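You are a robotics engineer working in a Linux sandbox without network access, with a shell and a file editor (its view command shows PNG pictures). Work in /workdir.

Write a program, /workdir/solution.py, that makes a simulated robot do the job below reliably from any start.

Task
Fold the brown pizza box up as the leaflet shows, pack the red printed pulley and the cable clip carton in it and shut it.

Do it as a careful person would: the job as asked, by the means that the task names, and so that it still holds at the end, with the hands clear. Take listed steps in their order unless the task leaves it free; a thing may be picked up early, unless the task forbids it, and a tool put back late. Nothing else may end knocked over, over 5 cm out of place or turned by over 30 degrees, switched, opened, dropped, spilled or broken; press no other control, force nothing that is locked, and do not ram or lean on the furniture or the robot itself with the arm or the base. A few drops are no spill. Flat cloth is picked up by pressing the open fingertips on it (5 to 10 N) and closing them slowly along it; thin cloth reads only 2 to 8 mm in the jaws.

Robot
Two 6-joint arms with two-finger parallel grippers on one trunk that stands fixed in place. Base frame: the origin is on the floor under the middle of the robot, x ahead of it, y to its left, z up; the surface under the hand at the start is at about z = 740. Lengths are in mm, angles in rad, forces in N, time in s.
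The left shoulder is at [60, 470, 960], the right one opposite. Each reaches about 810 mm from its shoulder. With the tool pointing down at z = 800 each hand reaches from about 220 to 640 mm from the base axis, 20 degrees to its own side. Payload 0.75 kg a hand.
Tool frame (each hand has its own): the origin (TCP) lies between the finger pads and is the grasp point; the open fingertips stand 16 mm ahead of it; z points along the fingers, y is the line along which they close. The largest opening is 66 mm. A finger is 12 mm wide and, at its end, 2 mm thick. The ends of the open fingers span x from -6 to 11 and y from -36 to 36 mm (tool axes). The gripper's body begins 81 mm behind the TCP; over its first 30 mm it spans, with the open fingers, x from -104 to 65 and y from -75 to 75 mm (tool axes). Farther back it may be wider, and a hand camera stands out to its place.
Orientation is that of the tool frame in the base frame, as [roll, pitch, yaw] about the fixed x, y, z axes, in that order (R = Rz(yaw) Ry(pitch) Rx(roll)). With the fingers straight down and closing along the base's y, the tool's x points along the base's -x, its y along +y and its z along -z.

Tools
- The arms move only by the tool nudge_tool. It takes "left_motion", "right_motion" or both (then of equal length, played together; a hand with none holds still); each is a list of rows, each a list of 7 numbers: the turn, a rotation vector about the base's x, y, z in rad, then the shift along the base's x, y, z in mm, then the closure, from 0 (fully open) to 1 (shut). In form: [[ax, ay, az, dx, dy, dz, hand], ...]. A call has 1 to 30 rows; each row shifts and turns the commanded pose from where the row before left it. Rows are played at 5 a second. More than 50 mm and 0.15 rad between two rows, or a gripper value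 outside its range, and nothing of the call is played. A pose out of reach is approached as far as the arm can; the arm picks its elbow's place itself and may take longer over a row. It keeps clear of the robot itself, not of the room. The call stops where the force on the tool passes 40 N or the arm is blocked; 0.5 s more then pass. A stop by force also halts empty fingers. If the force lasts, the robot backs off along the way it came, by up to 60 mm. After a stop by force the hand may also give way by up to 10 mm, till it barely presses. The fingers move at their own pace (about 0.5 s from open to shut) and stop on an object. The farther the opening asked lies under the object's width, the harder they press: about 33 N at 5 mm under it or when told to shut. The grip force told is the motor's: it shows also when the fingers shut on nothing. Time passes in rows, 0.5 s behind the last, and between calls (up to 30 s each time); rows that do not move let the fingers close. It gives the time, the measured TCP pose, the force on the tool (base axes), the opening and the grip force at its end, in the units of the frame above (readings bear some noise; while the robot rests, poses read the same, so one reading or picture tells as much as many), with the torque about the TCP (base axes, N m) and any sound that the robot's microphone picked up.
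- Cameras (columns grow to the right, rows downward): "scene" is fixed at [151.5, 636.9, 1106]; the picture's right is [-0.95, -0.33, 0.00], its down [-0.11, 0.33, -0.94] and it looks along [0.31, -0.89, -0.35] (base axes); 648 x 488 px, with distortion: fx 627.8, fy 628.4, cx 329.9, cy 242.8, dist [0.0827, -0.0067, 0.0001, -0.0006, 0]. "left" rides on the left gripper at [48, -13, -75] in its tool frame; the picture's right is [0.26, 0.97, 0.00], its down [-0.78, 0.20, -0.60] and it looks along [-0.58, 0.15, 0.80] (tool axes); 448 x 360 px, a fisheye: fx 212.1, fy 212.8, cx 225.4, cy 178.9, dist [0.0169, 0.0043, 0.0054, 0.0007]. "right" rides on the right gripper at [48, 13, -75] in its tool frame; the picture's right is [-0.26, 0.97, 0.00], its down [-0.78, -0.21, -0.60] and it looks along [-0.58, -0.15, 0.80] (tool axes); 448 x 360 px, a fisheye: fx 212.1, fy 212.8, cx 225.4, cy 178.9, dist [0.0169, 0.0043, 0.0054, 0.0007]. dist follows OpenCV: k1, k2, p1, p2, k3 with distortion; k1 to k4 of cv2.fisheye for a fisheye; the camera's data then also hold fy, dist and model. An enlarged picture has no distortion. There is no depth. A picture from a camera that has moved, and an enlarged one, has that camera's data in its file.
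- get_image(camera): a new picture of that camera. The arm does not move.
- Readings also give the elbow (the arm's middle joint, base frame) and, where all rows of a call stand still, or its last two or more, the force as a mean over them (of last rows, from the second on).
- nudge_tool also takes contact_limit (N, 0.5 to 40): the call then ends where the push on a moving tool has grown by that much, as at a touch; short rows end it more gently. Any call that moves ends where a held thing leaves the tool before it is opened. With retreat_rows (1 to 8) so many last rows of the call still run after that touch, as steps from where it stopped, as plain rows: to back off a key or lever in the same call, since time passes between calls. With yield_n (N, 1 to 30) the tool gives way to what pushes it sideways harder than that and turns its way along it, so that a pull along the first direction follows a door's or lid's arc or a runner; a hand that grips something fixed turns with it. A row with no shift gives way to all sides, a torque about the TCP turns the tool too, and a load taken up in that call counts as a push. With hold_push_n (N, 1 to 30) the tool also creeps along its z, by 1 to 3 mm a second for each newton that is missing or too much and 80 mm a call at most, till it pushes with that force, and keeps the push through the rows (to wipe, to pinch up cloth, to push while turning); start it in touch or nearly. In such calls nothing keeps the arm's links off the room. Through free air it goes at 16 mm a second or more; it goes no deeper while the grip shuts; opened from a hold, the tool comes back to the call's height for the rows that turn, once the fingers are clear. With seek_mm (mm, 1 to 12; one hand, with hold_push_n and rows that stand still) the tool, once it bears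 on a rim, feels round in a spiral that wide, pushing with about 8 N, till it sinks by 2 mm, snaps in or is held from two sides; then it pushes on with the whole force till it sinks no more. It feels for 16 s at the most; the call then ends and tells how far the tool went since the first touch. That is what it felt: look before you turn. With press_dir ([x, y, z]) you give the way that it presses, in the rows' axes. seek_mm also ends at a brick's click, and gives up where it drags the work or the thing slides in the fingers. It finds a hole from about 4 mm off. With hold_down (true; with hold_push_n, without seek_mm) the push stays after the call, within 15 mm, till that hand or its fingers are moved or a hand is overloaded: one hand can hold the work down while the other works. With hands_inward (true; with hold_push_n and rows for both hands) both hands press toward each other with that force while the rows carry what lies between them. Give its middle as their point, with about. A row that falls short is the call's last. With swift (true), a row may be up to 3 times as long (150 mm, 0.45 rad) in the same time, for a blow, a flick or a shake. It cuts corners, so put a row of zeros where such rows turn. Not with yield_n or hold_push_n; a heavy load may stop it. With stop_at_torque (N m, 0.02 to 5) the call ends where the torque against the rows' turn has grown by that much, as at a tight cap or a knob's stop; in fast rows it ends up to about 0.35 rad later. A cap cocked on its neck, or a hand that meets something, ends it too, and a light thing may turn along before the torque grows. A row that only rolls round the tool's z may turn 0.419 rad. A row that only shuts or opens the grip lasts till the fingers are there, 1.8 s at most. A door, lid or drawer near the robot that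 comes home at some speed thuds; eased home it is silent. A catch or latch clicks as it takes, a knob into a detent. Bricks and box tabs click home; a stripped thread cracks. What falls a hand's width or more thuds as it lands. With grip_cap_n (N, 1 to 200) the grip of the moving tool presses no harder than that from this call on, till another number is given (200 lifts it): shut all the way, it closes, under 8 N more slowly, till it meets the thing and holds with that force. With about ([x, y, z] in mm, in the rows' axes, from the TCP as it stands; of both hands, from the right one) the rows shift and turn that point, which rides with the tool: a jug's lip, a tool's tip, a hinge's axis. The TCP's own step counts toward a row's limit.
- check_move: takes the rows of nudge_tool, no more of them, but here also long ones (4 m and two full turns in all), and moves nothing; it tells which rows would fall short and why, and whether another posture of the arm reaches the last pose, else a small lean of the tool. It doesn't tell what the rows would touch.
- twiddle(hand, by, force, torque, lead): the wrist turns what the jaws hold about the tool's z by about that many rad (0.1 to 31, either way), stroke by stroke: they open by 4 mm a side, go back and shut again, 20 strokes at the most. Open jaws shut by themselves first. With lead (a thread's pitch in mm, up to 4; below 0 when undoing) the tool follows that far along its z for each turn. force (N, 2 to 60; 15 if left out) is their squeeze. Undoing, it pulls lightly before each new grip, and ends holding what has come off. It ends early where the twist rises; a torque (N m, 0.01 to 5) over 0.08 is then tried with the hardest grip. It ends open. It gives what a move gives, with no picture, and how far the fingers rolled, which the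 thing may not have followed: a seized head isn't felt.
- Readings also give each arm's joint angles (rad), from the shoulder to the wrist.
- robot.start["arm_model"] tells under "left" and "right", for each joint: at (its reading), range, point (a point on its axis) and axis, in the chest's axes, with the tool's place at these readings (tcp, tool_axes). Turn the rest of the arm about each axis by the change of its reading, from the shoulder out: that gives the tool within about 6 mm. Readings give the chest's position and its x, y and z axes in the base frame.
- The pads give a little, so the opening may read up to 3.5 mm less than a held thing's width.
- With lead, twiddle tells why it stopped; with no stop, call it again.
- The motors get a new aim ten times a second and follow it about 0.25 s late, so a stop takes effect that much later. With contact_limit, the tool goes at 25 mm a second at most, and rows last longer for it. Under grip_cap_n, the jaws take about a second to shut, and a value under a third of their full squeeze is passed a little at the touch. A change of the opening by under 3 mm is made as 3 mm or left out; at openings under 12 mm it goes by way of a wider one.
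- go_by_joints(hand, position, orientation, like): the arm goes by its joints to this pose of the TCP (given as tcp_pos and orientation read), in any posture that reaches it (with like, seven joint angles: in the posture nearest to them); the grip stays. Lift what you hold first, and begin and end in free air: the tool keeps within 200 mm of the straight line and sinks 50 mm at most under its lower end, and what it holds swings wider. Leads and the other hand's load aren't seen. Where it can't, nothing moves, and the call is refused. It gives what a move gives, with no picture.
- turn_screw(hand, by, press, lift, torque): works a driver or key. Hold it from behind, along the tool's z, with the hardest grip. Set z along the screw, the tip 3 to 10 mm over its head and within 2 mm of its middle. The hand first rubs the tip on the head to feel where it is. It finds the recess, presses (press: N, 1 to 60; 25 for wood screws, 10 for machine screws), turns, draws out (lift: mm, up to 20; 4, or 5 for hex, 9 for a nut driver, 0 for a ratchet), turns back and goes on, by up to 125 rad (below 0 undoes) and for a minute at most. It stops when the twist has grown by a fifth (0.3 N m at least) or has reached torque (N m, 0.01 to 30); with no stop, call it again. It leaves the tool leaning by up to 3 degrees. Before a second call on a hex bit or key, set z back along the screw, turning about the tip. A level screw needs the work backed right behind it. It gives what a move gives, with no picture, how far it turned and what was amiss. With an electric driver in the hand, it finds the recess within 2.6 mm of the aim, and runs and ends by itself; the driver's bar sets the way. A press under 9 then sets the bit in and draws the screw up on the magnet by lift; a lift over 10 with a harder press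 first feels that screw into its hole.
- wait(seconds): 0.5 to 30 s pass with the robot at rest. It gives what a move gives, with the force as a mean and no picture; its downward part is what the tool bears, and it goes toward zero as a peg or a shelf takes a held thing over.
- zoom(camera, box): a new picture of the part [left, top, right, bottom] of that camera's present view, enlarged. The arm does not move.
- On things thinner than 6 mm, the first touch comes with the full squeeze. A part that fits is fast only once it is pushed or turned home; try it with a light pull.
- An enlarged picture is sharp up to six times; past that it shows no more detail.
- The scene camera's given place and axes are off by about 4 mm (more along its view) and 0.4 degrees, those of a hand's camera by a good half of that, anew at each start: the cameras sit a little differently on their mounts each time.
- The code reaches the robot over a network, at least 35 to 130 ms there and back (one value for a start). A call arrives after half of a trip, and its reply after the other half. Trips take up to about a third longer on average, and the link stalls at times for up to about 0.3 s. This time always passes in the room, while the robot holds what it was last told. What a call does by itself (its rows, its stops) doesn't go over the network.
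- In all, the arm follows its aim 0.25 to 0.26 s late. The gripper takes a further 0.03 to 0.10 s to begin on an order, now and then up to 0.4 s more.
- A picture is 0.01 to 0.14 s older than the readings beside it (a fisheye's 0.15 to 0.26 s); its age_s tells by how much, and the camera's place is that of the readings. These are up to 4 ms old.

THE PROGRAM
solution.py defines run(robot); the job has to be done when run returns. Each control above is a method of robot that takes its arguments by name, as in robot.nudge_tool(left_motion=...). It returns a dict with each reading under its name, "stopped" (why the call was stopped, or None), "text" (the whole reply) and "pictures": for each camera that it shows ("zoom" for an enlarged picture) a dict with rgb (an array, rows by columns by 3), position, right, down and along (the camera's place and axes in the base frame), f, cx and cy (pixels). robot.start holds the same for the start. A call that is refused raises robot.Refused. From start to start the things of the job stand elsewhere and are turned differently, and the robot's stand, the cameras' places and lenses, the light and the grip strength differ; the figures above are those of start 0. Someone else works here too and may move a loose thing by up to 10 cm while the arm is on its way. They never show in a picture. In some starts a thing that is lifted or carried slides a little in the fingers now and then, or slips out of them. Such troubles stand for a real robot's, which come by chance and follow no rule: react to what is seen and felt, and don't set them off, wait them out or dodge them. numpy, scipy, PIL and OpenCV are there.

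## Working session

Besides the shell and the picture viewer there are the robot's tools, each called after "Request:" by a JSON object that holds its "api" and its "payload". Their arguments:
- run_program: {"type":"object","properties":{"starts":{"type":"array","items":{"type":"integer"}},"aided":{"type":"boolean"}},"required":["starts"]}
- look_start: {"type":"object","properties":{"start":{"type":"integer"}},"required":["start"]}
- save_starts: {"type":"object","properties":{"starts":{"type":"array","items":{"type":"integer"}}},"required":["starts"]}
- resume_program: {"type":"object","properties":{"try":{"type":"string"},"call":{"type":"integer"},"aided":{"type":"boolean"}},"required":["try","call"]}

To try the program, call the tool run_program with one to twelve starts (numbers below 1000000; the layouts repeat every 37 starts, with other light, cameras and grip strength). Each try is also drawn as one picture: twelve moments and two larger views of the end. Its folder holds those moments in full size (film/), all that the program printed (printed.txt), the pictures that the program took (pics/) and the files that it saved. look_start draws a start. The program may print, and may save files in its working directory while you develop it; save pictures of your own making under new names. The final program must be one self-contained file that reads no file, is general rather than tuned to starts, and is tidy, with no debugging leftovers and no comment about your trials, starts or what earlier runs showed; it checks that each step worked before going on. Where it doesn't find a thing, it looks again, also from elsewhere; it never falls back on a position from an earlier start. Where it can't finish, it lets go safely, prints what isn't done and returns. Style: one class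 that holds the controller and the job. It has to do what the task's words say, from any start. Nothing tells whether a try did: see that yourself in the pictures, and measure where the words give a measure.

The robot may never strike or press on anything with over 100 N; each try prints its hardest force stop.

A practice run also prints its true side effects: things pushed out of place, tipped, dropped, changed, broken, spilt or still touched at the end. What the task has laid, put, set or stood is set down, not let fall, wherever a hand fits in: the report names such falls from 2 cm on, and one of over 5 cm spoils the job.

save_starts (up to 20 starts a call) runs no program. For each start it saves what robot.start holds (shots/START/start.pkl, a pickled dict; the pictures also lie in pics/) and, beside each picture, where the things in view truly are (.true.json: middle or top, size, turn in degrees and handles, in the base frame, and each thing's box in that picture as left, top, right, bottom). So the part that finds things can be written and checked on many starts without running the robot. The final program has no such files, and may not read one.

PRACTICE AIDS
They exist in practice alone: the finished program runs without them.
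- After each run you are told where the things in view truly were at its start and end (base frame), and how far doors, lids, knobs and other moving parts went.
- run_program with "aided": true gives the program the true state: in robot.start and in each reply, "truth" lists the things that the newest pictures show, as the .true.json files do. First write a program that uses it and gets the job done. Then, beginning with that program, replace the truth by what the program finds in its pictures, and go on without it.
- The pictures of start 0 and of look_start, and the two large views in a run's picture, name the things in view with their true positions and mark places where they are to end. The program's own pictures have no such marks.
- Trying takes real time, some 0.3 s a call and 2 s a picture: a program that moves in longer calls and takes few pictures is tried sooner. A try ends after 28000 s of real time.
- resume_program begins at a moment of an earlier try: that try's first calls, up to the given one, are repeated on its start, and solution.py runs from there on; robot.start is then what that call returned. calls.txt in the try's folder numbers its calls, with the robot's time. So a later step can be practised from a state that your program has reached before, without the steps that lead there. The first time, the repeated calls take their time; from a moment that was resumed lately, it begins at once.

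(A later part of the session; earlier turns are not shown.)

Request:
{"api": "run_program", "payload": {"starts": [29,103,66,58,60,92,118,93], "aided": true}}

```text
start 29: the program ran to its end; ended at 790 s after 485 calls; force stops 0; side effects: none; picture: runs/079_start29/film.png
truly, at the start (base frame, mm): brown pizza box middle [408.0, -165.0, 741.0], turned 143.0 degrees; red printed pulley middle [526.0, 84.0, 748.0], turned -151.0 degrees; brown pizza box inside top [407.0, -167.0, 743.0], turned 143.0 degrees; cable clip carton middle [448.0, 89.0, 748.0], turned 80.0 degrees; brown pizza box right front ear middle [391.0, -12.0, 741.0], turned to -0.0 degrees (shut 90.0, open 0.0); brown pizza box right back ear middle [257.0, -190.0, 741.0], turned to 0.0 degrees (shut 90.0, open 0.0); brown pizza box right side middle [323.0, -102.0, 741.0], turned to 0.0 degrees (shut 90.0, open 0.0); brown pizza box back wall middle [341.0, -254.0, 741.0], turned to -0.0 degrees (shut 90.0, open 0.0); red scrap tray middle [455.0, 295.0, 754.0], turned -90.0 degrees; brown pizza box inner wall middle [508.0, -32.0, 741.0], turned to 0.0 degrees (shut 90.0, open 0.0); brown pizza box wall top middle [491.0, -54.0, 741.0], turned to -0.0 degrees (shut 90.0, open 0.0); brown pizza box right lid wing middle [199.0, -284.0, 741.0], turned to 0.0 degrees (shut 90.0, open 0.0); brown pizza box front wall middle [475.0, -76.0, 741.0], turned to -0.0 degrees (shut 90.0, open 0.0); brown pizza box lid middle [277.0, -339.0, 741.0], turned to 0.0 degrees (shut 90.0, open 0.0); brown pizza box left back ear middle [426.0, -317.0, 741.0], turned to 0.0 degrees (shut 90.0, open 0.0); brown pizza box left side middle [493.0, -229.0, 741.0], turned to 0.0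 degrees (shut 90.0, open 0.0)
truly, at the end (base frame, mm): brown pizza box middle [380.0, 78.0, 741.0], turned -179.0 degrees; brown pizza box wall top middle [378.0, 161.0, 791.0], turned to 83.3 degrees (shut 90.0, open 0.0); brown pizza box back wall middle [382.0, -10.0, 766.0], turned to 87.5 degrees (shut 90.0, open 0.0); brown pizza box lid flap middle [378.0, 153.0, 771.0], turned to 87.5 degrees (shut 90.0, open 0.0); brown pizza box front wall middle [378.0, 165.0, 766.0], turned to 89.4 degrees (shut 90.0, open 0.0); brown pizza box inner wall middle [378.0, 157.0, 767.0], turned to 95.8 degrees (shut 90.0, open 0.0); red scrap tray middle [455.0, 295.0, 754.0], turned -90.0 degrees; brown pizza box lid middle [380.0, 71.0, 791.0], turned to 92.1 degrees (shut 90.0, open 0.0); black thumb nut middle [440.0, 438.0, 804.0], turned -90.0 degrees; brown pizza box right lid wing middle [307.0, 72.0, 772.0], turned to 101.9 degrees (shut 90.0, open 0.0); brown pizza box left side middle [461.0, 80.0, 766.0], turned to 89.3 degrees (shut 90.0, open 0.0); brown pizza box right side middle [298.0, 76.0, 766.0], turned to 89.3 degrees (shut 90.0, open 0.0); big white gear middle [440.0, 500.0, 808.0], turned -90.0 degrees; green bearing cover middle [440.0, 500.0, 791.0], turned -90.0 degrees; leaflet middle [762.0, -98.0, 873.0], turned -90.0 degrees; white carrying handle middle [275.0, -545.0, 790.0], turned 0.0 degrees
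truly, parts that move: brown pizza box right front ear turns from 90 (shut) to 0 (open) degrees: -0 at the start, -4.2 to 140.9 on the way, 89.6 at the end; brown pizza box right back ear turns from 90 (shut) to 0 (open) degrees: 0 at the start, -4.2 to 153.8 on the way, 90.1 at the end; brown pizza box right side turns from 90 (shut) to 0 (open) degrees: 0 at the start, 0 to 136.6 on the way, 89.3 at the end; brown pizza box back wall turns from 90 (shut) to 0 (open) degrees: -0 at the start, -0.6 to 90.6 on the way, 87.5 at the end; brown pizza box inner wall turns from 90 (shut) to 0 (open) degrees: 0 at the start, 0 to 101.5 on the way, 95.8 at the end; brown pizza box wall top turns from 90 (shut) to 0 (open) degrees: -0 at the start, -0.1 to 97.6 on the way, 83.3 at the end; brown pizza box right lid wing turns from 90 (shut) to 0 (open) degrees: 0 at the start, 0 to 171.8 on the way, 101.9 at the end; brown pizza box front wall turns from 90 (shut) to 0 (open) degrees: -0 at the start, -2.4 to 90.5 on the way, 89.4 at the end
Trouble in trying to fold the far wall up: the box does not look as expected

start 103: the program ran to its end; ended at 1020 s after 705 calls; force stops 0; side effects: none; picture: runs/079_start103/film.png
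truly, at the start (base frame, mm): brown pizza box middle [408.0, -165.0, 741.0], turned 143.0 degrees; red printed pulley middle [526.0, 84.0, 748.0], turned -151.0 degrees; brown pizza box inside top [407.0, -167.0, 743.0], turned 143.0 degrees; cable clip carton middle [448.0, 89.0, 748.0], turned 80.0 degrees; brown pizza box back wall middle [341.0, -254.0, 741.0], turned to -0.0 degrees (shut 90.0, open 0.0); brown pizza box right side middle [323.0, -102.0, 741.0], turned to 0.0 degrees (shut 90.0, open 0.0); brown pizza box right back ear middle [257.0, -190.0, 741.0], turned to 0.0 degrees (shut 90.0, open 0.0); brown pizza box left side middle [493.0, -229.0, 741.0], turned to 0.0 degrees (shut 90.0, open 0.0); brown pizza box left back ear middle [426.0, -317.0, 741.0], turned to 0.0 degrees (shut 90.0, open 0.0); brown pizza box front wall middle [475.0, -76.0, 741.0], turned to -0.0 degrees (shut 90.0, open 0.0); brown pizza box wall top middle [491.0, -54.0, 741.0], turned to -0.0 degrees (shut 90.0, open 0.0); brown pizza box lid middle [277.0, -339.0, 741.0], turned to 0.0 degrees (shut 90.0, open 0.0); brown pizza box right front ear middle [391.0, -12.0, 741.0], turned to -0.0 degrees (shut 90.0, open 0.0); brown pizza box left front ear middle [560.0, -139.0, 741.0], turned to -0.0 degrees (shut 90.0, open 0.0); brown pizza box right lid wing middle [199.0, -284.0, 741.0], turned to 0.0 degrees (shut 90.0, open 0.0); brown pizza box inner wall middle [508.0, -32.0, 741.0], turned to 0.0 degrees (shut 90.0, open 0.0)
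truly, at the end (base frame, mm): brown pizza box inside top [382.0, 68.0, 743.0], turned 180.0 degrees; brown pizza box wall top middle [382.0, 154.0, 791.0], turned to 83.1 degrees (shut 90.0, open 0.0); brown pizza box back wall middle [382.0, -18.0, 766.0], turned to 87.5 degrees (shut 90.0, open 0.0); brown pizza box front wall middle [382.0, 157.0, 766.0], turned to 89.4 degrees (shut 90.0, open 0.0); brown pizza box lid flap middle [382.0, 145.0, 770.0], turned to 87.0 degrees (shut 90.0, open 0.0); brown pizza box inner wall middle [382.0, 150.0, 767.0], turned to 96.0 degrees (shut 90.0, open 0.0); red scrap tray middle [455.0, 295.0, 754.0], turned -90.0 degrees; brown pizza box lid middle [382.0, 63.0, 790.0], turned to 92.7 degrees (shut 90.0, open 0.0); black thumb nut middle [440.0, 438.0, 804.0], turned -90.0 degrees; brown pizza box right lid wing middle [309.0, 66.0, 772.0], turned to 101.7 degrees (shut 90.0, open 0.0); brown pizza box left side middle [464.0, 70.0, 766.0], turned to 89.2 degrees (shut 90.0, open 0.0); brown pizza box right side middle [300.0, 70.0, 766.0], turned to 89.2 degrees (shut 90.0, open 0.0); big white gear middle [440.0, 500.0, 808.0], turned -90.0 degrees; green bearing cover middle [440.0, 500.0, 791.0], turned -90.0 degrees; new drive shaft middle [440.0, 500.0, 790.0], turned -90.0 degrees; leaflet middle [762.0, -98.0, 873.0], turned -90.0 degrees
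truly, parts that move: brown pizza box back wall turns from 90 (shut) to 0 (open) degrees: -0 at the start, -0.9 to 90.6 on the way, 87.5 at the end; brown pizza box right side turns from 90 (shut) to 0 (open) degrees: 0 at the start, 0 to 140.1 on the way, 89.2 at the end; brown pizza box right back ear turns from 90 (shut) to 0 (open) degrees: 0 at the start, -11.6 to 144.5 on the way, 89.6 at the end; brown pizza box left side turns from 90 (shut) to 0 (open) degrees: 0 at the start, 0 to 137 on the way, 89.2 at the end; brown pizza box left back ear turns from 90 (shut) to 0 (open) degrees: 0 at the start, -5.1 to 165.7 on the way, 89.7 at the end; brown pizza box front wall turns from 90 (shut) to 0 (open) degrees: -0 at the start, -2.7 to 90.5 on the way, 89.4 at the end; brown pizza box wall top turns from 90 (shut) to 0 (open) degrees: -0 at the start, -0.3 to 97.2 on the way, 83.1 at the end; brown pizza box lid turns from 90 (shut) to 0 (open) degrees: 0 at the start, -1.3 to 92.7 on the way, 92.7 at the end
Trouble in trying to fold the far wall up: the box does not look as expected
Trouble in trying to pack the carton: the left hand has no proper hold of the carton
Trouble in trying to pack the carton: the carton can't be taken
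Trouble in trying to pack the carton: the carton can't be taken

start 66: the program ran to its end; ended at 744 s after 476 calls; force stops 0; side effects: none; picture: runs/079_start66/film.png
truly, at the start (base frame, mm): brown pizza box middle [408.0, -165.0, 741.0], turned 143.0 degrees; red printed pulley middle [526.0, 84.0, 748.0], turned -151.0 degrees; brown pizza box inside top [407.0, -167.0, 743.0], turned 143.0 degrees; cable clip carton middle [448.0, 89.0, 748.0], turned 80.0 degrees; brown pizza box right back ear middle [257.0, -190.0, 741.0], turned to 0.0 degrees (shut 90.0, open 0.0); brown pizza box right side middle [323.0, -102.0, 741.0], turned to 0.0 degrees (shut 90.0, open 0.0); brown pizza box right front ear middle [391.0, -12.0, 741.0], turned to -0.0 degrees (shut 90.0, open 0.0); brown pizza box back wall middle [341.0, -254.0, 741.0], turned to -0.0 degrees (shut 90.0, open 0.0); brown pizza box right lid wing middle [199.0, -284.0, 741.0], turned to 0.0 degrees (shut 90.0, open 0.0); brown pizza box lid middle [277.0, -339.0, 741.0], turned to 0.0 degrees (shut 90.0, open 0.0); brown pizza box front wall middle [475.0, -76.0, 741.0], turned to -0.0 degrees (shut 90.0, open 0.0); brown pizza box left back ear middle [426.0, -317.0, 741.0], turned to 0.0 degrees (shut 90.0, open 0.0); brown pizza box left side middle [493.0, -229.0, 741.0], turned to 0.0 degrees (shut 90.0, open 0.0); brown pizza box inner wall middle [508.0, -32.0, 741.0], turned to 0.0 degrees (shut 90.0, open 0.0); brown pizza box wall top middle [491.0, -54.0, 741.0], turned to -0.0 degrees (shut 90.0, open 0.0); red scrap tray middle [455.0, 295.0, 754.0], turned -90.0 degrees
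truly, at the end (base frame, mm): brown pizza box middle [381.0, 71.0, 741.0], turned -179.0 degrees; brown pizza box wall top middle [379.0, 155.0, 791.0], turned to 82.1 degrees (shut 90.0, open 0.0); brown pizza box back wall middle [383.0, -16.0, 766.0], turned to 87.6 degrees (shut 90.0, open 0.0); brown pizza box lid flap middle [379.0, 147.0, 772.0], turned to 87.9 degrees (shut 90.0, open 0.0); brown pizza box front wall middle [379.0, 158.0, 766.0], turned to 89.5 degrees (shut 90.0, open 0.0); brown pizza box inner wall middle [379.0, 151.0, 767.0], turned to 97.0 degrees (shut 90.0, open 0.0); brown pizza box right front ear middle [327.0, 154.0, 766.0], turned to 89.6 degrees (shut 90.0, open 0.0); red scrap tray middle [455.0, 295.0, 754.0], turned -90.0 degrees; brown pizza box lid middle [381.0, 64.0, 791.0], turned to 91.7 degrees (shut 90.0, open 0.0); black thumb nut middle [440.0, 438.0, 804.0], turned -90.0 degrees; brown pizza box right lid wing middle [308.0, 66.0, 773.0], turned to 102.3 degrees (shut 90.0, open 0.0); brown pizza box left side middle [463.0, 73.0, 766.0], turned to 89.3 degrees (shut 90.0, open 0.0); brown pizza box right side middle [299.0, 70.0, 766.0], turned to 89.3 degrees (shut 90.0, open 0.0); big white gear middle [440.0, 500.0, 808.0], turned -90.0 degrees; green bearing cover middle [440.0, 500.0, 791.0], turned -90.0 degrees; leaflet middle [762.0, -98.0, 873.0], turned -90.0 degrees
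truly, parts that move: brown pizza box right back ear turns from 90 (shut) to 0 (open) degrees: 0 at the start, -12 to 156.7 on the way, 91.2 at the end; brown pizza box right side turns from 90 (shut) to 0 (open) degrees: 0 at the start, 0 to 140.4 on the way, 89.3 at the end; brown pizza box right front ear turns from 90 (shut) to 0 (open) degrees: -0 at the start, -12.1 to 138.6 on the way, 89.6 at the end; brown pizza box back wall turns from 90 (shut) to 0 (open) degrees: -0 at the start, -0.6 to 90.6 on the way, 87.6 at the end; brown pizza box right lid wing turns from 90 (shut) to 0 (open) degrees: 0 at the start, 0 to 172 on the way, 102.3 at the end; brown pizza box lid turns from 90 (shut) to 0 (open) degrees: 0 at the start, -1.1 to 91.8 on the way, 91.7 at the end; brown pizza box front wall turns from 90 (shut) to 0 (open) degrees: -0 at the start, -1.5 to 90.5 on the way, 89.5 at the end; brown pizza box left back ear turns from 90 (shut) to 0 (open) degrees: 0 at the start, -3.7 to 162.5 on the way, 91.5 at the end

start 58: the program ran to its end; ended at 672 s after 440 calls; force stops 0; side effects: none; picture: runs/079_start58/film.png
truly, at the start (base frame, mm): brown pizza box middle [387.0, 104.0, 741.0], turned 172.0 degrees; red printed pulley middle [593.0, -46.0, 748.0], turned -91.0 degrees; brown pizza box inside top [387.0, 103.0, 743.0], turned 172.0 degrees; cable clip carton middle [551.0, -188.0, 748.0], turned -151.0 degrees; brown pizza box right side middle [282.0, 118.0, 741.0], turned to 0.0 degrees (shut 90.0, open 0.0); brown pizza box back wall middle [373.0, -6.0, 741.0], turned to -0.0 degrees (shut 90.0, open 0.0); brown pizza box right back ear middle [268.0, 9.0, 741.0], turned to 0.0 degrees (shut 90.0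, open 0.0); brown pizza box front wall middle [402.0, 215.0, 741.0], turned to -0.0 degrees (shut 90.0, open 0.0); orange dusting brush middle [287.0, -765.0, 782.0], turned -90.0 degrees; brown pizza box right front ear middle [297.0, 230.0, 741.0], turned to -0.0 degrees (shut 90.0, open 0.0); purple bed glue middle [287.0, -635.0, 787.0], turned -90.0 degrees; red oil bottle middle [287.0, -700.0, 784.0], turned -90.0 degrees; brown pizza box wall top middle [406.0, 242.0, 741.0], turned to -0.0 degrees (shut 90.0, open 0.0); brown pizza box left side middle [493.0, 90.0, 741.0], turned to 0.0 degrees (shut 90.0, open 0.0); bed cleaner bottle middle [350.0, -590.0, 789.0], turned -90.0 degrees; brown pizza box inner wall middle [410.0, 269.0, 741.0], turned to 0.0 degrees (shut 90.0, open 0.0)
truly, at the end (base frame, mm): brown pizza box inside top [375.0, 72.0, 743.0], turned 180.0 degrees; brown pizza box wall top middle [375.0, 157.0, 791.0], turned to 83.2 degrees (shut 90.0, open 0.0); brown pizza box back wall middle [375.0, -14.0, 766.0], turned to 87.6 degrees (shut 90.0, open 0.0); brown pizza box front wall middle [375.0, 160.0, 766.0], turned to 89.4 degrees (shut 90.0, open 0.0); brown pizza box lid flap middle [375.0, 149.0, 770.0], turned to 87.2 degrees (shut 90.0, open 0.0); brown pizza box inner wall middle [375.0, 153.0, 767.0], turned to 95.9 degrees (shut 90.0, open 0.0); brown pizza box lid middle [375.0, 66.0, 790.0], turned to 92.4 degrees (shut 90.0, open 0.0); brown pizza box left side middle [457.0, 73.0, 766.0], turned to 89.3 degrees (shut 90.0, open 0.0); brown pizza box right lid wing middle [302.0, 70.0, 772.0], turned to 101.6 degrees (shut 90.0, open 0.0); brown pizza box right side middle [294.0, 73.0, 766.0], turned to 89.5 degrees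 (shut 90.0, open 0.0); white carrying handle middle [325.0, -445.0, 790.0], turned 0.0 degrees; red scrap tray middle [505.0, 395.0, 754.0], turned -90.0 degrees; grey handle holder middle [325.0, -445.0, 750.0], turned -90.0 degrees; black thumb nut middle [490.0, 538.0, 804.0], turned -90.0 degrees; teal caddy middle [495.0, -491.0, 757.0], turned -90.0 degrees; big white gear middle [490.0, 600.0, 808.0], turned -90.0 degrees
truly, parts that move: brown pizza box right side turns from 90 (shut) to 0 (open) degrees: 0 at the start, 0 to 136.8 on the way, 89.5 at the end; brown pizza box back wall turns from 90 (shut) to 0 (open) degrees: -0 at the start, -0.1 to 90.6 on the way, 87.6 at the end; brown pizza box right back ear turns from 90 (shut) to 0 (open) degrees: 0 at the start, -4.7 to 158.8 on the way, 90.1 at the end; brown pizza box front wall turns from 90 (shut) to 0 (open) degrees: -0 at the start, -1.2 to 90.3 on the way, 89.4 at the end; brown pizza box right front ear turns from 90 (shut) to 0 (open) degrees: -0 at the start, -4.7 to 143.4 on the way, 89.6 at the end; brown pizza box wall top turns from 90 (shut) to 0 (open) degrees: -0 at the start, -0 to 97.6 on the way, 83.2 at the end; brown pizza box left side turns from 90 (shut) to 0 (open) degrees: 0 at the start, 0 to 136.7 on the way, 89.3 at the end; brown pizza box inner wall turns from 90 (shut) to 0 (open) degrees: 0 at the start, 0 to 99.4 on the way, 95.9 at the end

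start 60: the program ran to its end; ended at 663 s after 412 calls; force stops 0; side effects: none; picture: runs/079_start60/film.png
truly, at the start (base frame, mm): brown pizza box middle [326.0, -32.0, 741.0], turned 163.0 degrees; red printed pulley middle [535.0, 63.0, 748.0], turned 129.0 degrees; brown pizza box inside top [326.0, -34.0, 743.0], turned 163.0 degrees; cable clip carton middle [532.0, -70.0, 748.0], turned -23.0 degrees; brown pizza box right front ear middle [259.0, 107.0, 741.0], turned to -0.0 degrees (shut 90.0, open 0.0); brown pizza box front wall middle [360.0, 74.0, 741.0], turned to -0.0 degrees (shut 90.0, open 0.0); brown pizza box back wall middle [293.0, -138.0, 741.0], turned to -0.0 degrees (shut 90.0, open 0.0); brown pizza box right side middle [225.0, 0.0, 741.0], turned to 0.0 degrees (shut 90.0, open 0.0); brown pizza box wall top middle [368.0, 101.0, 741.0], turned to -0.0 degrees (shut 90.0, open 0.0); brown pizza box right back ear middle [192.0, -106.0, 741.0], turned to 0.0 degrees (shut 90.0, open 0.0); brown pizza box inner wall middle [376.0, 127.0, 741.0], turned to 0.0 degrees (shut 90.0, open 0.0); brown pizza box lid middle [261.0, -239.0, 741.0], turned to 0.0 degrees (shut 90.0, open 0.0); brown pizza box right lid wing middle [169.0, -214.0, 741.0], turned to 0.0 degrees (shut 90.0, open 0.0); brown pizza box left back ear middle [394.0, -169.0, 741.0], turned to 0.0 degrees (shut 90.0, open 0.0); brown pizza box left front ear middle [461.0, 43.0, 741.0], turned to -0.0 degrees (shut 90.0, open 0.0); brown pizza box left side middle [428.0, -64.0, 741.0], turned to 0.0 degrees (shut 90.0, open 0.0)
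truly, at the end (base frame, mm): brown pizza box middle [380.0, 67.0, 741.0], turned -179.0 degrees; brown pizza box inside top [380.0, 65.0, 743.0], turned -179.0 degrees; brown pizza box wall top middle [379.0, 150.0, 791.0], turned to 82.1 degrees (shut 90.0, open 0.0); brown pizza box back wall middle [381.0, -21.0, 766.0], turned to 87.5 degrees (shut 90.0, open 0.0); brown pizza box front wall middle [379.0, 153.0, 766.0], turned to 89.5 degrees (shut 90.0, open 0.0); brown pizza box lid flap middle [379.0, 142.0, 771.0], turned to 87.3 degrees (shut 90.0, open 0.0); brown pizza box inner wall middle [379.0, 146.0, 767.0], turned to 97.0 degrees (shut 90.0, open 0.0); red scrap tray middle [455.0, 295.0, 754.0], turned -90.0 degrees; brown pizza box lid middle [380.0, 59.0, 791.0], turned to 92.4 degrees (shut 90.0, open 0.0); black thumb nut middle [440.0, 438.0, 804.0], turned -90.0 degrees; brown pizza box left side middle [462.0, 68.0, 766.0], turned to 89.2 degrees (shut 90.0, open 0.0); brown pizza box right lid wing middle [306.0, 62.0, 772.0], turned to 100.4 degrees (shut 90.0, open 0.0); brown pizza box right side middle [298.0, 65.0, 766.0], turned to 89.2 degrees (shut 90.0, open 0.0); big white gear middle [440.0, 500.0, 808.0], turned -90.0 degrees; green bearing cover middle [440.0, 500.0, 791.0], turned -90.0 degrees; leaflet middle [707.0, -22.0, 873.0], turned -90.0 degrees
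truly, parts that move: brown pizza box right front ear turns from 90 (shut) to 0 (open) degrees: -0 at the start, -6.7 to 137.4 on the way, 89.6 at the end; brown pizza box front wall turns from 90 (shut) to 0 (open) degrees: -0 at the start, -3 to 90.5 on the way, 89.5 at the end; brown pizza box back wall turns from 90 (shut) to 0 (open) degrees: -0 at the start, -0.9 to 90.5 on the way, 87.5 at the end; brown pizza box right side turns from 90 (shut) to 0 (open) degrees: 0 at the start, 0 to 137.8 on the way, 89.2 at the end; brown pizza box wall top turns from 90 (shut) to 0 (open) degrees: -0 at the start, -0.4 to 97.1 on the way, 82.1 at the end; brown pizza box right back ear turns from 90 (shut) to 0 (open) degrees: 0 at the start, -6.7 to 150.7 on the way, 89.6 at the end; brown pizza box inner wall turns from 90 (shut) to 0 (open) degrees: 0 at the start, -0.1 to 99.8 on the way, 97 at the end; brown pizza box lid turns from 90 (shut) to 0 (open) degrees: 0 at the start, -1.1 to 92.4 on the way, 92.4 at the end

start 92: the program ran to its end; ended at 690 s after 433 calls; force stops 0; side effects: none; picture: runs/079_start92/film.png
truly, at the start (base frame, mm): brown pizza box middle [454.0, -110.0, 741.0], turned 142.0 degrees; red printed pulley middle [565.0, 172.0, 748.0], turned -165.0 degrees; brown pizza box inside top [453.0, -111.0, 743.0], turned 142.0 degrees; cable clip carton middle [669.0, -176.0, 748.0], turned 124.0 degrees; big white gear middle [490.0, 550.0, 808.0], turned -90.0 degrees; brown pizza box back wall middle [385.0, -197.0, 741.0], turned to -0.0 degrees (shut 90.0, open 0.0); brown pizza box lid middle [320.0, -281.0, 741.0], turned to 0.0 degrees (shut 90.0, open 0.0); clogged drive shaft middle [505.0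, 720.0, 779.0], turned -90.0 degrees; green bearing cover middle [490.0, 550.0, 791.0], turned -90.0 degrees; brown pizza box right lid wing middle [242.0, -224.0, 741.0], turned to 0.0 degrees (shut 90.0, open 0.0); brown pizza box right back ear middle [302.0, -132.0, 741.0], turned to 0.0 degrees (shut 90.0, open 0.0); brown pizza box left lid wing middle [394.0, -343.0, 741.0], turned to 0.0 degrees (shut 90.0, open 0.0); brown pizza box left back ear middle [469.0, -262.0, 741.0], turned to 0.0 degrees (shut 90.0, open 0.0); orange shaft holder middle [505.0, 720.0, 747.0], turned -90.0 degrees; black thumb nut middle [490.0, 488.0, 804.0], turned -90.0 degrees; brown pizza box lid flap middle [258.0, -361.0, 741.0], turned to 0.0 degrees (shut 90.0, open 0.0)
truly, at the end (base frame, mm): brown pizza box middle [384.0, 75.0, 741.0], turned 179.0 degrees; brown pizza box wall top middle [385.0, 158.0, 791.0], turned to 81.4 degrees (shut 90.0, open 0.0); brown pizza box back wall middle [382.0, -13.0, 766.0], turned to 87.5 degrees (shut 90.0, open 0.0); brown pizza box lid flap middle [385.0, 150.0, 772.0], turned to 87.5 degrees (shut 90.0, open 0.0); brown pizza box front wall middle [385.0, 162.0, 766.0], turned to 89.5 degrees (shut 90.0, open 0.0); brown pizza box inner wall middle [385.0, 154.0, 767.0], turned to 97.7 degrees (shut 90.0, open 0.0); brown pizza box lid middle [384.0, 68.0, 791.0], turned to 92.1 degrees (shut 90.0, open 0.0); brown pizza box right lid wing middle [311.0, 73.0, 773.0], turned to 102.3 degrees (shut 90.0, open 0.0); red scrap tray middle [505.0, 345.0, 754.0], turned -90.0 degrees; brown pizza box left side middle [466.0, 73.0, 766.0], turned to 89.2 degrees (shut 90.0, open 0.0); brown pizza box right side middle [302.0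, 76.0, 766.0], turned to 89.2 degrees (shut 90.0, open 0.0); black thumb nut middle [490.0, 488.0, 804.0], turned -90.0 degrees; white carrying handle middle [325.0, -495.0, 790.0], turned 0.0 degrees; grey handle holder middle [325.0, -495.0, 750.0], turned -90.0 degrees; big white gear middle [490.0, 550.0, 808.0], turned -90.0 degrees; green bearing cover middle [490.0, 550.0, 791.0], turned -90.0 degrees
truly, parts that move: brown pizza box back wall turns from 90 (shut) to 0 (open) degrees: -0 at the start, -0.4 to 90.6 on the way, 87.5 at the end; brown pizza box lid turns from 90 (shut) to 0 (open) degrees: 0 at the start, -1.2 to 92.1 on the way, 92.1 at the end; brown pizza box right lid wing turns from 90 (shut) to 0 (open) degrees: 0 at the start, -0.1 to 172 on the way, 102.3 at the end; brown pizza box right back ear turns from 90 (shut) to 0 (open) degrees: 0 at the start, -8.6 to 161 on the way, 90 at the end; brown pizza box left lid wing turns from 90 (shut) to 0 (open) degrees: 0 at the start, 0 to 169.9 on the way, 100.6 at the end; brown pizza box left back ear turns from 90 (shut) to 0 (open) degrees: 0 at the start, -2.5 to 156.7 on the way, 90 at the end; brown pizza box lid flap turns from 90 (shut) to 0 (open) degrees: 0 at the start, 0 to 134.8 on the way, 87.5 at the end; brown pizza box right side turns from 90 (shut) to 0 (open) degrees: 0 at the start, 0 to 138.7 on the way, 89.2 at the end

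start 118: the program ran to its end; ended at 713 s after 449 calls; force stops 0; side effects: none; picture: runs/079_start118/film.png
truly, at the start (base frame, mm): brown pizza box middle [439.0, 204.0, 741.0], turned 173.0 degrees; red printed pulley middle [644.0, 135.0, 748.0], turned -147.0 degrees; brown pizza box inside top [439.0, 202.0, 743.0], turned 173.0 degrees; cable clip carton middle [635.0, -68.0, 748.0], turned 69.0 degrees; orange dusting brush middle [287.0, -665.0, 782.0], turned -90.0 degrees; red oil bottle middle [287.0, -600.0, 784.0], turned -90.0 degrees; purple bed glue middle [287.0, -535.0, 787.0], turned -90.0 degrees; bed cleaner bottle middle [350.0, -490.0, 789.0], turned -90.0 degrees; brown pizza box front wall middle [453.0, 314.0, 741.0], turned to -0.0 degrees (shut 90.0, open 0.0); brown pizza box wall top middle [457.0, 342.0, 741.0], turned to -0.0 degrees (shut 90.0, open 0.0); brown pizza box right front ear middle [348.0, 329.0, 741.0], turned to -0.0 degrees (shut 90.0, open 0.0); yellow cloth middle [478.0, -781.0, 757.0], its own corners [[558.0, -703.0, 743.0], [541.0, -744.0, 743.0], [386.0, -837.0, 743.0], [402.0, -698.0, 743.0]], 35% lying open; brown pizza box inner wall middle [460.0, 369.0, 741.0], turned to 0.0 degrees (shut 90.0, open 0.0); brown pizza box right side middle [333.0, 218.0, 741.0], turned to 0.0 degrees (shut 90.0, open 0.0); brown pizza box left front ear middle [558.0, 302.0, 741.0], turned to -0.0 degrees (shut 90.0, open 0.0); teal caddy middle [495.0, -391.0, 757.0], turned -90.0 degrees
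truly, at the end (base frame, mm): brown pizza box wall top middle [390.0, 153.0, 791.0], turned to 82.8 degrees (shut 90.0, open 0.0); brown pizza box back wall middle [388.0, -18.0, 766.0], turned to 87.6 degrees (shut 90.0, open 0.0); white carrying handle middle [325.0, -345.0, 790.0], turned 0.0 degrees; brown pizza box lid flap middle [390.0, 145.0, 773.0], turned to 88.1 degrees (shut 90.0, open 0.0); brown pizza box right back ear middle [334.0, -12.0, 766.0], turned to 91.9 degrees (shut 90.0, open 0.0); brown pizza box front wall middle [390.0, 157.0, 766.0], turned to 89.5 degrees (shut 90.0, open 0.0); brown pizza box inner wall middle [390.0, 149.0, 767.0], turned to 96.3 degrees (shut 90.0, open 0.0); grey handle holder middle [325.0, -345.0, 750.0], turned -90.0 degrees; brown pizza box lid middle [389.0, 63.0, 792.0], turned to 91.4 degrees (shut 90.0, open 0.0); brown pizza box right lid wing middle [316.0, 67.0, 773.0], turned to 102.4 degrees (shut 90.0, open 0.0); brown pizza box left side middle [471.0, 69.0, 766.0], turned to 89.2 degrees (shut 90.0, open 0.0); brown pizza box right side middle [307.0, 71.0, 766.0], turned to 89.3 degrees (shut 90.0, open 0.0); teal caddy middle [495.0, -391.0, 757.0], turned -90.0 degrees; bed cleaner bottle middle [350.0, -490.0, 789.0], turned -90.0 degrees; red scrap tray middle [505.0, 495.0, 754.0], turned -90.0 degrees; purple bed glue middle [287.0, -535.0, 787.0], turned -90.0 degrees
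truly, parts that move: brown pizza box front wall turns from 90 (shut) to 0 (open) degrees: -0 at the start, -2.2 to 90.5 on the way, 89.5 at the end; brown pizza box wall top turns from 90 (shut) to 0 (open) degrees: -0 at the start, -0 to 97.4 on the way, 82.8 at the end; brown pizza box right front ear turns from 90 (shut) to 0 (open) degrees: -0 at the start, -7.4 to 135.8 on the way, 89.6 at the end; brown pizza box inner wall turns from 90 (shut) to 0 (open) degrees: 0 at the start, 0 to 100 on the way, 96.3 at the end; brown pizza box right side turns from 90 (shut) to 0 (open) degrees: 0 at the start, 0 to 138.1 on the way, 89.3 at the end; brown pizza box left front ear turns from 90 (shut) to 0 (open) degrees: -0 at the start, -4.6 to 135.3 on the way, 89.6 at the end; brown pizza box lid flap turns from 90 (shut) to 0 (open) degrees: 0 at the start, 0 to 133.3 on the way, 88.1 at the end; brown pizza box right back ear turns from 90 (shut) to 0 (open) degrees: 0 at the start, -7.4 to 157.8 on the way, 91.9 at the end

start 93: the program ran to its end; ended at 709 s after 446 calls; force stops 0; side effects: none; picture: runs/079_start93/film.png
truly, at the start (base frame, mm): brown pizza box middle [386.0, 16.0, 741.0], turned -165.0 degrees; red printed pulley middle [573.0, 145.0, 748.0], turned -168.0 degrees; brown pizza box inside top [386.0, 14.0, 743.0], turned -165.0 degrees; cable clip carton middle [609.0, 235.0, 748.0], turned -105.0 degrees; brown pizza box right back ear middle [313.0, -119.0, 741.0], turned to 0.0 degrees (shut 90.0, open 0.0); brown pizza box back wall middle [415.0, -91.0, 741.0], turned to -0.0 degrees (shut 90.0, open 0.0); brown pizza box right side middle [283.0, -12.0, 741.0], turned to 0.0 degrees (shut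 90.0, open 0.0); brown pizza box inner wall middle [341.0, 177.0, 741.0], turned to 0.0 degrees (shut 90.0, open 0.0); brown pizza box wall top middle [349.0, 150.0, 741.0], turned to -0.0 degrees (shut 90.0, open 0.0); brown pizza box left front ear middle [458.0, 152.0, 741.0], turned to -0.0 degrees (shut 90.0, open 0.0); red scrap tray middle [455.0, 395.0, 754.0], turned -90.0 degrees; brown pizza box right lid wing middle [351.0, -222.0, 741.0], turned to 0.0 degrees (shut 90.0, open 0.0); brown pizza box front wall middle [356.0, 123.0, 741.0], turned to -0.0 degrees (shut 90.0, open 0.0); brown pizza box lid middle [443.0, -194.0, 741.0], turned to 0.0 degrees (shut 90.0, open 0.0); brown pizza box left back ear middle [517.0, -63.0, 741.0], turned to 0.0 degrees (shut 90.0, open 0.0); brown pizza box left side middle [488.0, 44.0, 741.0], turned to 0.0 degrees (shut 90.0, open 0.0)
truly, at the end (base frame, mm): brown pizza box middle [385.0, 74.0, 741.0], turned -180.0 degrees; brown pizza box wall top middle [385.0, 157.0, 791.0], turned to 81.7 degrees (shut 90.0, open 0.0); brown pizza box back wall middle [385.0, -14.0, 766.0], turned to 87.5 degrees (shut 90.0, open 0.0); brown pizza box lid flap middle [385.0, 149.0, 773.0], turned to 87.9 degrees (shut 90.0, open 0.0); brown pizza box front wall middle [385.0, 161.0, 766.0], turned to 89.5 degrees (shut 90.0, open 0.0); brown pizza box inner wall middle [385.0, 153.0, 767.0], turned to 97.4 degrees (shut 90.0, open 0.0); brown pizza box lid middle [385.0, 67.0, 792.0], turned to 91.6 degrees (shut 90.0, open 0.0); brown pizza box right lid wing middle [312.0, 70.0, 773.0], turned to 102.3 degrees (shut 90.0, open 0.0); brown pizza box left side middle [467.0, 74.0, 766.0], turned to 89.2 degrees (shut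 90.0, open 0.0); red scrap tray middle [455.0, 395.0, 754.0], turned -90.0 degrees; brown pizza box right side middle [303.0, 73.0, 766.0], turned to 89.2 degrees (shut 90.0, open 0.0); white carrying handle middle [275.0, -445.0, 790.0], turned 0.0 degrees; grey handle holder middle [275.0, -445.0, 750.0], turned -90.0 degrees; black thumb nut middle [440.0, 538.0, 804.0], turned -90.0 degrees; leaflet middle [752.0, -103.0, 873.0], turned -92.0 degrees; teal caddy middle [445.0, -491.0, 757.0], turned -90.0 degrees
truly, parts that move: brown pizza box right back ear turns from 90 (shut) to 0 (open) degrees: 0 at the start, -6.4 to 154.5 on the way, 90.4 at the end; brown pizza box back wall turns from 90 (shut) to 0 (open) degrees: -0 at the start, -0.1 to 90.6 on the way, 87.5 at the end; brown pizza box right side turns from 90 (shut) to 0 (open) degrees: 0 at the start, 0 to 137.6 on the way, 89.2 at the end; brown pizza box inner wall turns from 90 (shut) to 0 (open) degrees: 0 at the start, 0 to 100.6 on the way, 97.4 at the end; brown pizza box wall top turns from 90 (shut) to 0 (open) degrees: -0 at the start, -0 to 97.4 on the way, 81.7 at the end; brown pizza box left front ear turns from 90 (shut) to 0 (open) degrees: -0 at the start, -4.5 to 136.9 on the way, 89.6 at the end; brown pizza box right lid wing turns from 90 (shut) to 0 (open) degrees: 0 at the start, 0 to 172 on the way, 102.3 at the end; brown pizza box front wall turns from 90 (shut) to 0 (open) degrees: -0 at the start, -1.3 to 90.5 on the way, 89.5 at the end
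```

```bash
cd /workdir; grep -n "TROUBLE\|== step\|aside\|draw\|forced" runs/079_start29/log.txt | cut -c1-170; echo; n=$(grep -B6 -m1 "TROUBLE" runs/079_start29/log.txt | grep -o "^#[0-9]*" | tail -1 | tr -d '#'); ./cl 079_start29 $((n-16)) $((n+2)) 170; echo ======; grep "TROUBLE\|== step\|aside\|draw\|forced" runs/079_start103/log.txt | cut -c1-150
```

```text
2:== step 0 find the blank
12:== step 1 make room for the blank
35:  aside pulley {'pulley': array([528.6,  94. ,   0. ]), 'carton': array([444.5,  96.3, 168. ])}
36:  draw pulley left [528.6  94.    0. ] [600.  70.]
68:  aside carton {'pulley': array([613.5,  76.9,   0. ]), 'carton': array([444.1,  96.8, 168. ])}
69:  draw carton left [444.1  96.8 168. ] [570. 150.]
97:== step 2 fold the far wall up
110:!! TROUBLE Trouble in trying to fold the far wall up: the box does not look as expected
188:== step 3 fold the near wall up
241:== step 4 fold the back ears in
271:== step 5 fold the front ears in
301:== step 6 fold the front wall up
322:== step 7 lock the inner wall's tabs
338:== step 8 fold the far wing in
389:== step 9 fold the near wing in
441:== step 10 fold the flap in
480:== step 11 fold the back wall up
533:== step 12 pack the pulley
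556:  draw pulley left [600.4  53.3   0. ] [470. 150.]
587:== step 13 pack the carton
598:  draw carton left [564.7 164.5 163.5] [520. 150.]
628:== step 14 shut the lid

#49 pic left
#50 68s R[105 46 161] lag[0 0 1] F[2 4 -0] w66
#51 69s
#52 pic right
 item pulley 0.81 [603 66 0] ([602.0, 58.0, 748], -150.0, 0)
 item pulley 0.82 [613 76 0] ([602.0, 58.0, 748], -150.0, 0)
 item carton 0.89 [573 143 180] ([568.0, 135.0, 748], 91.0, 0)
 item carton 0.63 [580 157 179] ([568.0, 135.0, 748], 91.0, 0)
#53 72s L[-184 197 232] lag[2 0 2] F[-5 1 -1] w66 R[19 -51 229] lag[2 0 -0] F[2 6 0] w66
#54 74s
#55 pic left
#56 pic right
 fit l 0.99 [403 -160 -39]
 fit r 1.0 [403 -160 -39]
 judged 0 cover 0.88
== mark s2 call 56
== step 2 fold the far wall up
#57 78s L[-57 140 15] lag[-2 0 -1] F[0 1 2] w0 R[29 -133 19] lag[0 -3 3] F[1 1 1] w0
#58 79s L[-57 139 5] lag[-2 -1 -1] F[-6 2 8] w0 box[408 -165 742] -37
#59 80s L[-57 139 5] lag[0 0 -0] F[-6 1 8] w0
 touch l err -0.3
#60 82s R[27 -134 5] lag[-2 -4 -1] F[-1 -5 10] w0
#61 83s R[27 -134 5] lag[0 0 0] F[1 2 4] w0
 touch r err 0.3
#62 89s L[-297 222 51] lag[1 2 6] F[0 1 -3] w0 R[-82 39 38] lag[-4 -2 -7] F[0 0 -3] w0 box[395 36 742] -14 nW=1
#63 90s L[1 92 142] lag[1 2 2] F[-4 3 1] w66 R[-5 -128 135] lag[-5 2 -5] F[4 6 -2] w66
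#64 91s
#65 pic left
 fit l 0.39 [356 55 -5]
!! TROUBLE Trouble in trying to fold the far wall up: the box does not look as expected
#66 93s L[1 92 141] lag[1 2 1] F[-3 2 -1] w66 R[-2 -130 138] lag[-2 0 -1] F[4 6 -0] w66
#67 94s R[-2 -130 138] lag[-2 0 -1] F[3 5 -1] w66
======
== step 0 find the blank
== step 1 make room for the blank
  aside pulley {'pulley': array([529.2,  96.2,   0. ]), 'carton': array([442.6,  96.4, 168. ])}
  draw pulley left [529.2  96.2   0. ] [600.  70.]
  aside carton {'pulley': array([603.4,  70. ,   0. ]), 'carton': array([442.7,  96.6, 168. ])}
  forced lift [520. 150.]
  aside carton {'pulley': array([610.9,  82.1,   0. ]), 'carton': array([517.7, 155.2,  90. ])}
  draw carton left [517.7 155.2  90. ] [560. 150.]
== step 2 fold the far wall up
!! TROUBLE Trouble in trying to fold the far wall up: the box does not look as expected
== step 3 fold the near wall up
== step 4 fold the back ears in
== step 5 fold the front ears in
== step 6 fold the front wall up
== step 7 lock the inner wall's tabs
== step 8 fold the far wing in
== step 9 fold the near wing in
== step 10 fold the flap in
== step 11 fold the back wall up
== step 12 pack the pulley
  draw pulley left [602.9  57.9   0. ] [490. 110.]
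== step 13 pack the carton
  draw carton left [569.7 161.6  63. ] [520. 150.]
!! TROUBLE Trouble in trying to pack the carton: the left hand has no proper hold of the carton
!! TROUBLE Trouble in trying to pack the carton: the carton can't be taken
!! TROUBLE Trouble in trying to pack the carton: the carton can't be taken
== step 14 shut the lid
```

```bash
cd /workdir; ls dev; grep -n "item carton\|== step\|proper\|taken" runs/079_start103/log.txt | head -80
```

```text
an1.py
an2.py
an3.py
base0.py
cl.py
col.py
dry.py
e1.py
e10.py
e11.py
e12.py
e13.py
e14.py
e15.py
e16.py
e17.py
e18.py
e19.py
e2.py
e20.py
e21.py
e22.py
e23.py
e24.py
e25.py
e26.py
e27.py
e28.py
e29.py
e3.py
e30.py
e4.py
e5.py
e6.py
e7.py
e8.py
e9.py
e_1.py
ed.py
exd.py
full.py
harness.py
kin0.py
ld.py
mk.py
mont.py
old
p1_head.py
p2_motion.py
p3_vision.py
p4_job.py
p5_pack.py
p6_run.py
plan.py
pm.py
reg.py
sweep.py
t1.py
t10.py
t11.py
t12.py
t13.py
t14.py
t15.py
t16.py
t17.py
t18.py
t19.py
t2.py
t20.py
t21.py
t22.py
t23.py
t24.py
t25.py
t26.py
t27.py
t28.py
t29.py
t3.py
t30.py
t4.py
t5.py
t6.py
t7.py
t8.py
t9.py
vis0.py
2:== step 0 find the blank
12:== step 1 make room for the blank
21:  item carton 0.35 [453.2 103.6 169.5] ([448.0, 89.0, 748.0], 80.0, 0)
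22:  item carton 0.41 [451.1 110.1 174. ] ([448.0, 89.0, 748.0], 80.0, 0)
33:  item carton 0.0 None ([448.0, 89.0, 748.0], 80.0, 0)
34:  item carton 0.85 [442.6  96.4 168. ] ([448.0, 89.0, 748.0], 80.0, 0)
55:  item carton 0.38 [453.3 103.7 168.8] ([448.0, 89.0, 748.0], 80.0, 0)
56:  item carton 0.36 [451.4 111.1 175.5] ([448.0, 89.0, 748.0], 80.0, 0)
67:  item carton 0.0 None ([448.0, 89.0, 748.0], 80.0, 0)
68:  item carton 0.86 [442.7  96.6 168. ] ([448.0, 89.0, 748.0], 80.0, 0)
74:  item carton 0.87 [456.4  92.9 167.2] ([448.0, 89.0, 748.0], 80.0, 0)
78:  item carton 0.87 [456.9  93.7 167.2] ([448.0, 89.0, 748.0], 80.0, 0)
88:  item carton 0.87 [516.6 151.4  90. ] ([512.0, 145.0, 748.0], 2.0, 0)
98:  item carton 0.89 [517.7 155.2  90. ] ([512.0, 145.0, 748.0], 2.0, 0)
99:  item carton 0.47 [521.2 172.1  90. ] ([512.0, 145.0, 748.0], 2.0, 0)
105:  item carton 0.87 [516.5 152.1  90. ] ([512.0, 145.0, 748.0], 2.0, 0)
120:  item carton 0.88 [567.1 149.3  92.2] ([560.0, 141.0, 748.0], 5.0, 0)
121:  item carton 0.48 [570.7 165.4  90. ] ([560.0, 141.0, 748.0], 5.0, 0)
130:== step 2 fold the far wall up
235:== step 3 fold the near wall up
287:== step 4 fold the back ears in
317:== step 5 fold the front ears in
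347:== step 6 fold the front wall up
369:== step 7 lock the inner wall's tabs
383:== step 8 fold the far wing in
435:== step 9 fold the near wing in
488:== step 10 fold the flap in
527:== step 11 fold the back wall up
580:== step 12 pack the pulley
601:  item carton 0.7 [569.6 161.6  63. ] ([567.0, 163.0, 748.0], -27.0, 0)
602:  item carton 0.46 [571.3 167.6  63. ] ([567.0, 163.0, 748.0], -27.0, 0)
633:== step 13 pack the carton
642:  item carton 0.7 [569.7 161.6  63. ] ([567.0, 163.0, 748.0], -27.0, 0)
643:  item carton 0.46 [571.9 170.8  60. ] ([567.0, 163.0, 748.0], -27.0, 0)
648:  item carton 0.7 [566.5 162.3  61.5] ([567.0, 163.0, 748.0], -27.0, 0)
657:  item carton 0.83 [523.2 149.6  57. ] ([525.0, 150.0, 748.0], -31.0, 0)
661:  item carton 0.58 [539.2 174.9 237.8] ([525.0, 150.0, 748.0], -31.0, 0)
665:!! TROUBLE Trouble in trying to pack the carton: the left hand has no proper hold of the carton
690:  item carton 0.74 [535.7 157.5  57. ] ([534.0, 158.0, 748.0], -32.0, 0)
691:  item carton 0.46 [532.9 163.9  54. ] ([534.0, 158.0, 748.0], -32.0, 0)
695:  item carton 0.54 [549.2 183.  235.5] ([534.0, 158.0, 748.0], -32.0, 0)
704:  item carton 0.74 [536.1 157.4  57. ] ([534.0, 158.0, 748.0], -32.0, 0)
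705:  item carton 0.46 [533.6 163.6  54. ] ([534.0, 158.0, 748.0], -32.0, 0)
709:  item carton 0.57 [528.3 161.   54. ] ([534.0, 158.0, 748.0], -32.0, 0)
713:  item carton 0.54 [550.  182.4 235.5] ([534.0, 158.0, 748.0], -32.0, 0)
722:  item carton 0.75 [534.9 157.2  57. ] ([534.0, 158.0, 748.0], -32.0, 0)
723:  item carton 0.45 [533.6 164.7  57. ] ([534.0, 158.0, 748.0], -32.0, 0)
727:  item carton 0.54 [549.1 182.8 235.5] ([534.0, 158.0, 748.0], -32.0, 0)
736:  item carton 0.74 [535.3 157.5  57. ] ([534.0, 158.0, 748.0], -32.0, 0)
737:  item carton 0.46 [533.6 164.6  54. ] ([534.0, 158.0, 748.0], -32.0, 0)
741:  item carton 0.55 [549.2 182.8 236.2] ([534.0, 158.0, 748.0], -32.0, 0)
750:  item carton 0.75 [535.1 157.6  57. ] ([534.0, 158.0, 748.0], -32.0, 0)
751:  item carton 0.46 [533.8 164.3  57. ] ([534.0, 158.0, 748.0], -32.0, 0)
755:  item carton 0.55 [549.2 182.5 237.8] ([534.0, 158.0, 748.0], -32.0, 0)
764:  item carton 0.74 [535.3 158.   57. ] ([534.0, 158.0, 748.0], -32.0, 0)
765:  item carton 0.46 [533.8 163.8  57. ] ([534.0, 158.0, 748.0], -32.0, 0)
769:  item carton 0.55 [548.7 183.  236.2] ([534.0, 158.0, 748.0], -32.0, 0)
770:!! TROUBLE Trouble in trying to pack the carton: the carton can't be taken
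793:  item carton 0.73 [535.5 158.   57. ] ([534.0, 158.0, 748.0], -32.0, 0)
794:  item carton 0.46 [532.9 163.6  54. ] ([534.0, 158.0, 748.0], -32.0, 0)
798:  item carton 0.53 [549.9 183.7 235.5] ([534.0, 158.0, 748.0], -32.0, 0)
807:  item carton 0.73 [534.6 158.7  57. ] ([534.0, 158.0, 748.0], -32.0, 0)
808:  item carton 0.47 [533.7 163.3  54. ] ([534.0, 158.0, 748.0], -32.0, 0)
812:  item carton 0.55 [550.  183.4 235.5] ([534.0, 158.0, 748.0], -32.0, 0)
821:  item carton 0.74 [534.7 158.1  57. ] ([534.0, 158.0, 748.0], -32.0, 0)
822:  item carton 0.46 [533.3 163.8  54. ] ([534.0, 158.0, 748.0], -32.0, 0)
826:  item carton 0.54 [549.8 183.8 237. ] ([534.0, 158.0, 748.0], -32.0, 0)
835:  item carton 0.74 [535.2 158.1  57. ] ([534.0, 158.0, 748.0], -32.0, 0)
836:  item carton 0.46 [533.1 164.4  57. ] ([534.0, 158.0, 748.0], -32.0, 0)
840:  item carton 0.54 [549.9 183.5 237.8] ([534.0, 158.0, 748.0], -32.0, 0)
849:  item carton 0.74 [535.4 158.3  57. ] ([534.0, 158.0, 748.0], -32.0, 0)
850:  item carton 0.45 [534.  163.8  54. ] ([534.0, 158.0, 748.0], -32.0, 0)
854:  item carton 0.54 [549.8 183.5 235.5] ([534.0, 158.0, 748.0], -32.0, 0)
863:  item carton 0.74 [535.  158.1  57. ] ([534.0, 158.0, 748.0], -32.0, 0)
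864:  item carton 0.46 [533.6 163.4  54. ] ([534.0, 158.0, 748.0], -32.0, 0)
868:  item carton 0.55 [550.1 183.5 235.5] ([534.0, 158.0, 748.0], -32.0, 0)
869:!! TROUBLE Trouble in trying to pack the carton: the carton can't be taken
892:  item carton 0.72 [535.5 159.4  57. ] ([534.0, 158.0, 748.0], -32.0, 0)
893:  item carton 0.45 [532.7 164.3  54. ] ([534.0, 158.0, 748.0], -32.0, 0)
897:  item carton 0.53 [551.  183.9 235.5] ([534.0, 158.0, 748.0], -32.0, 0)
```

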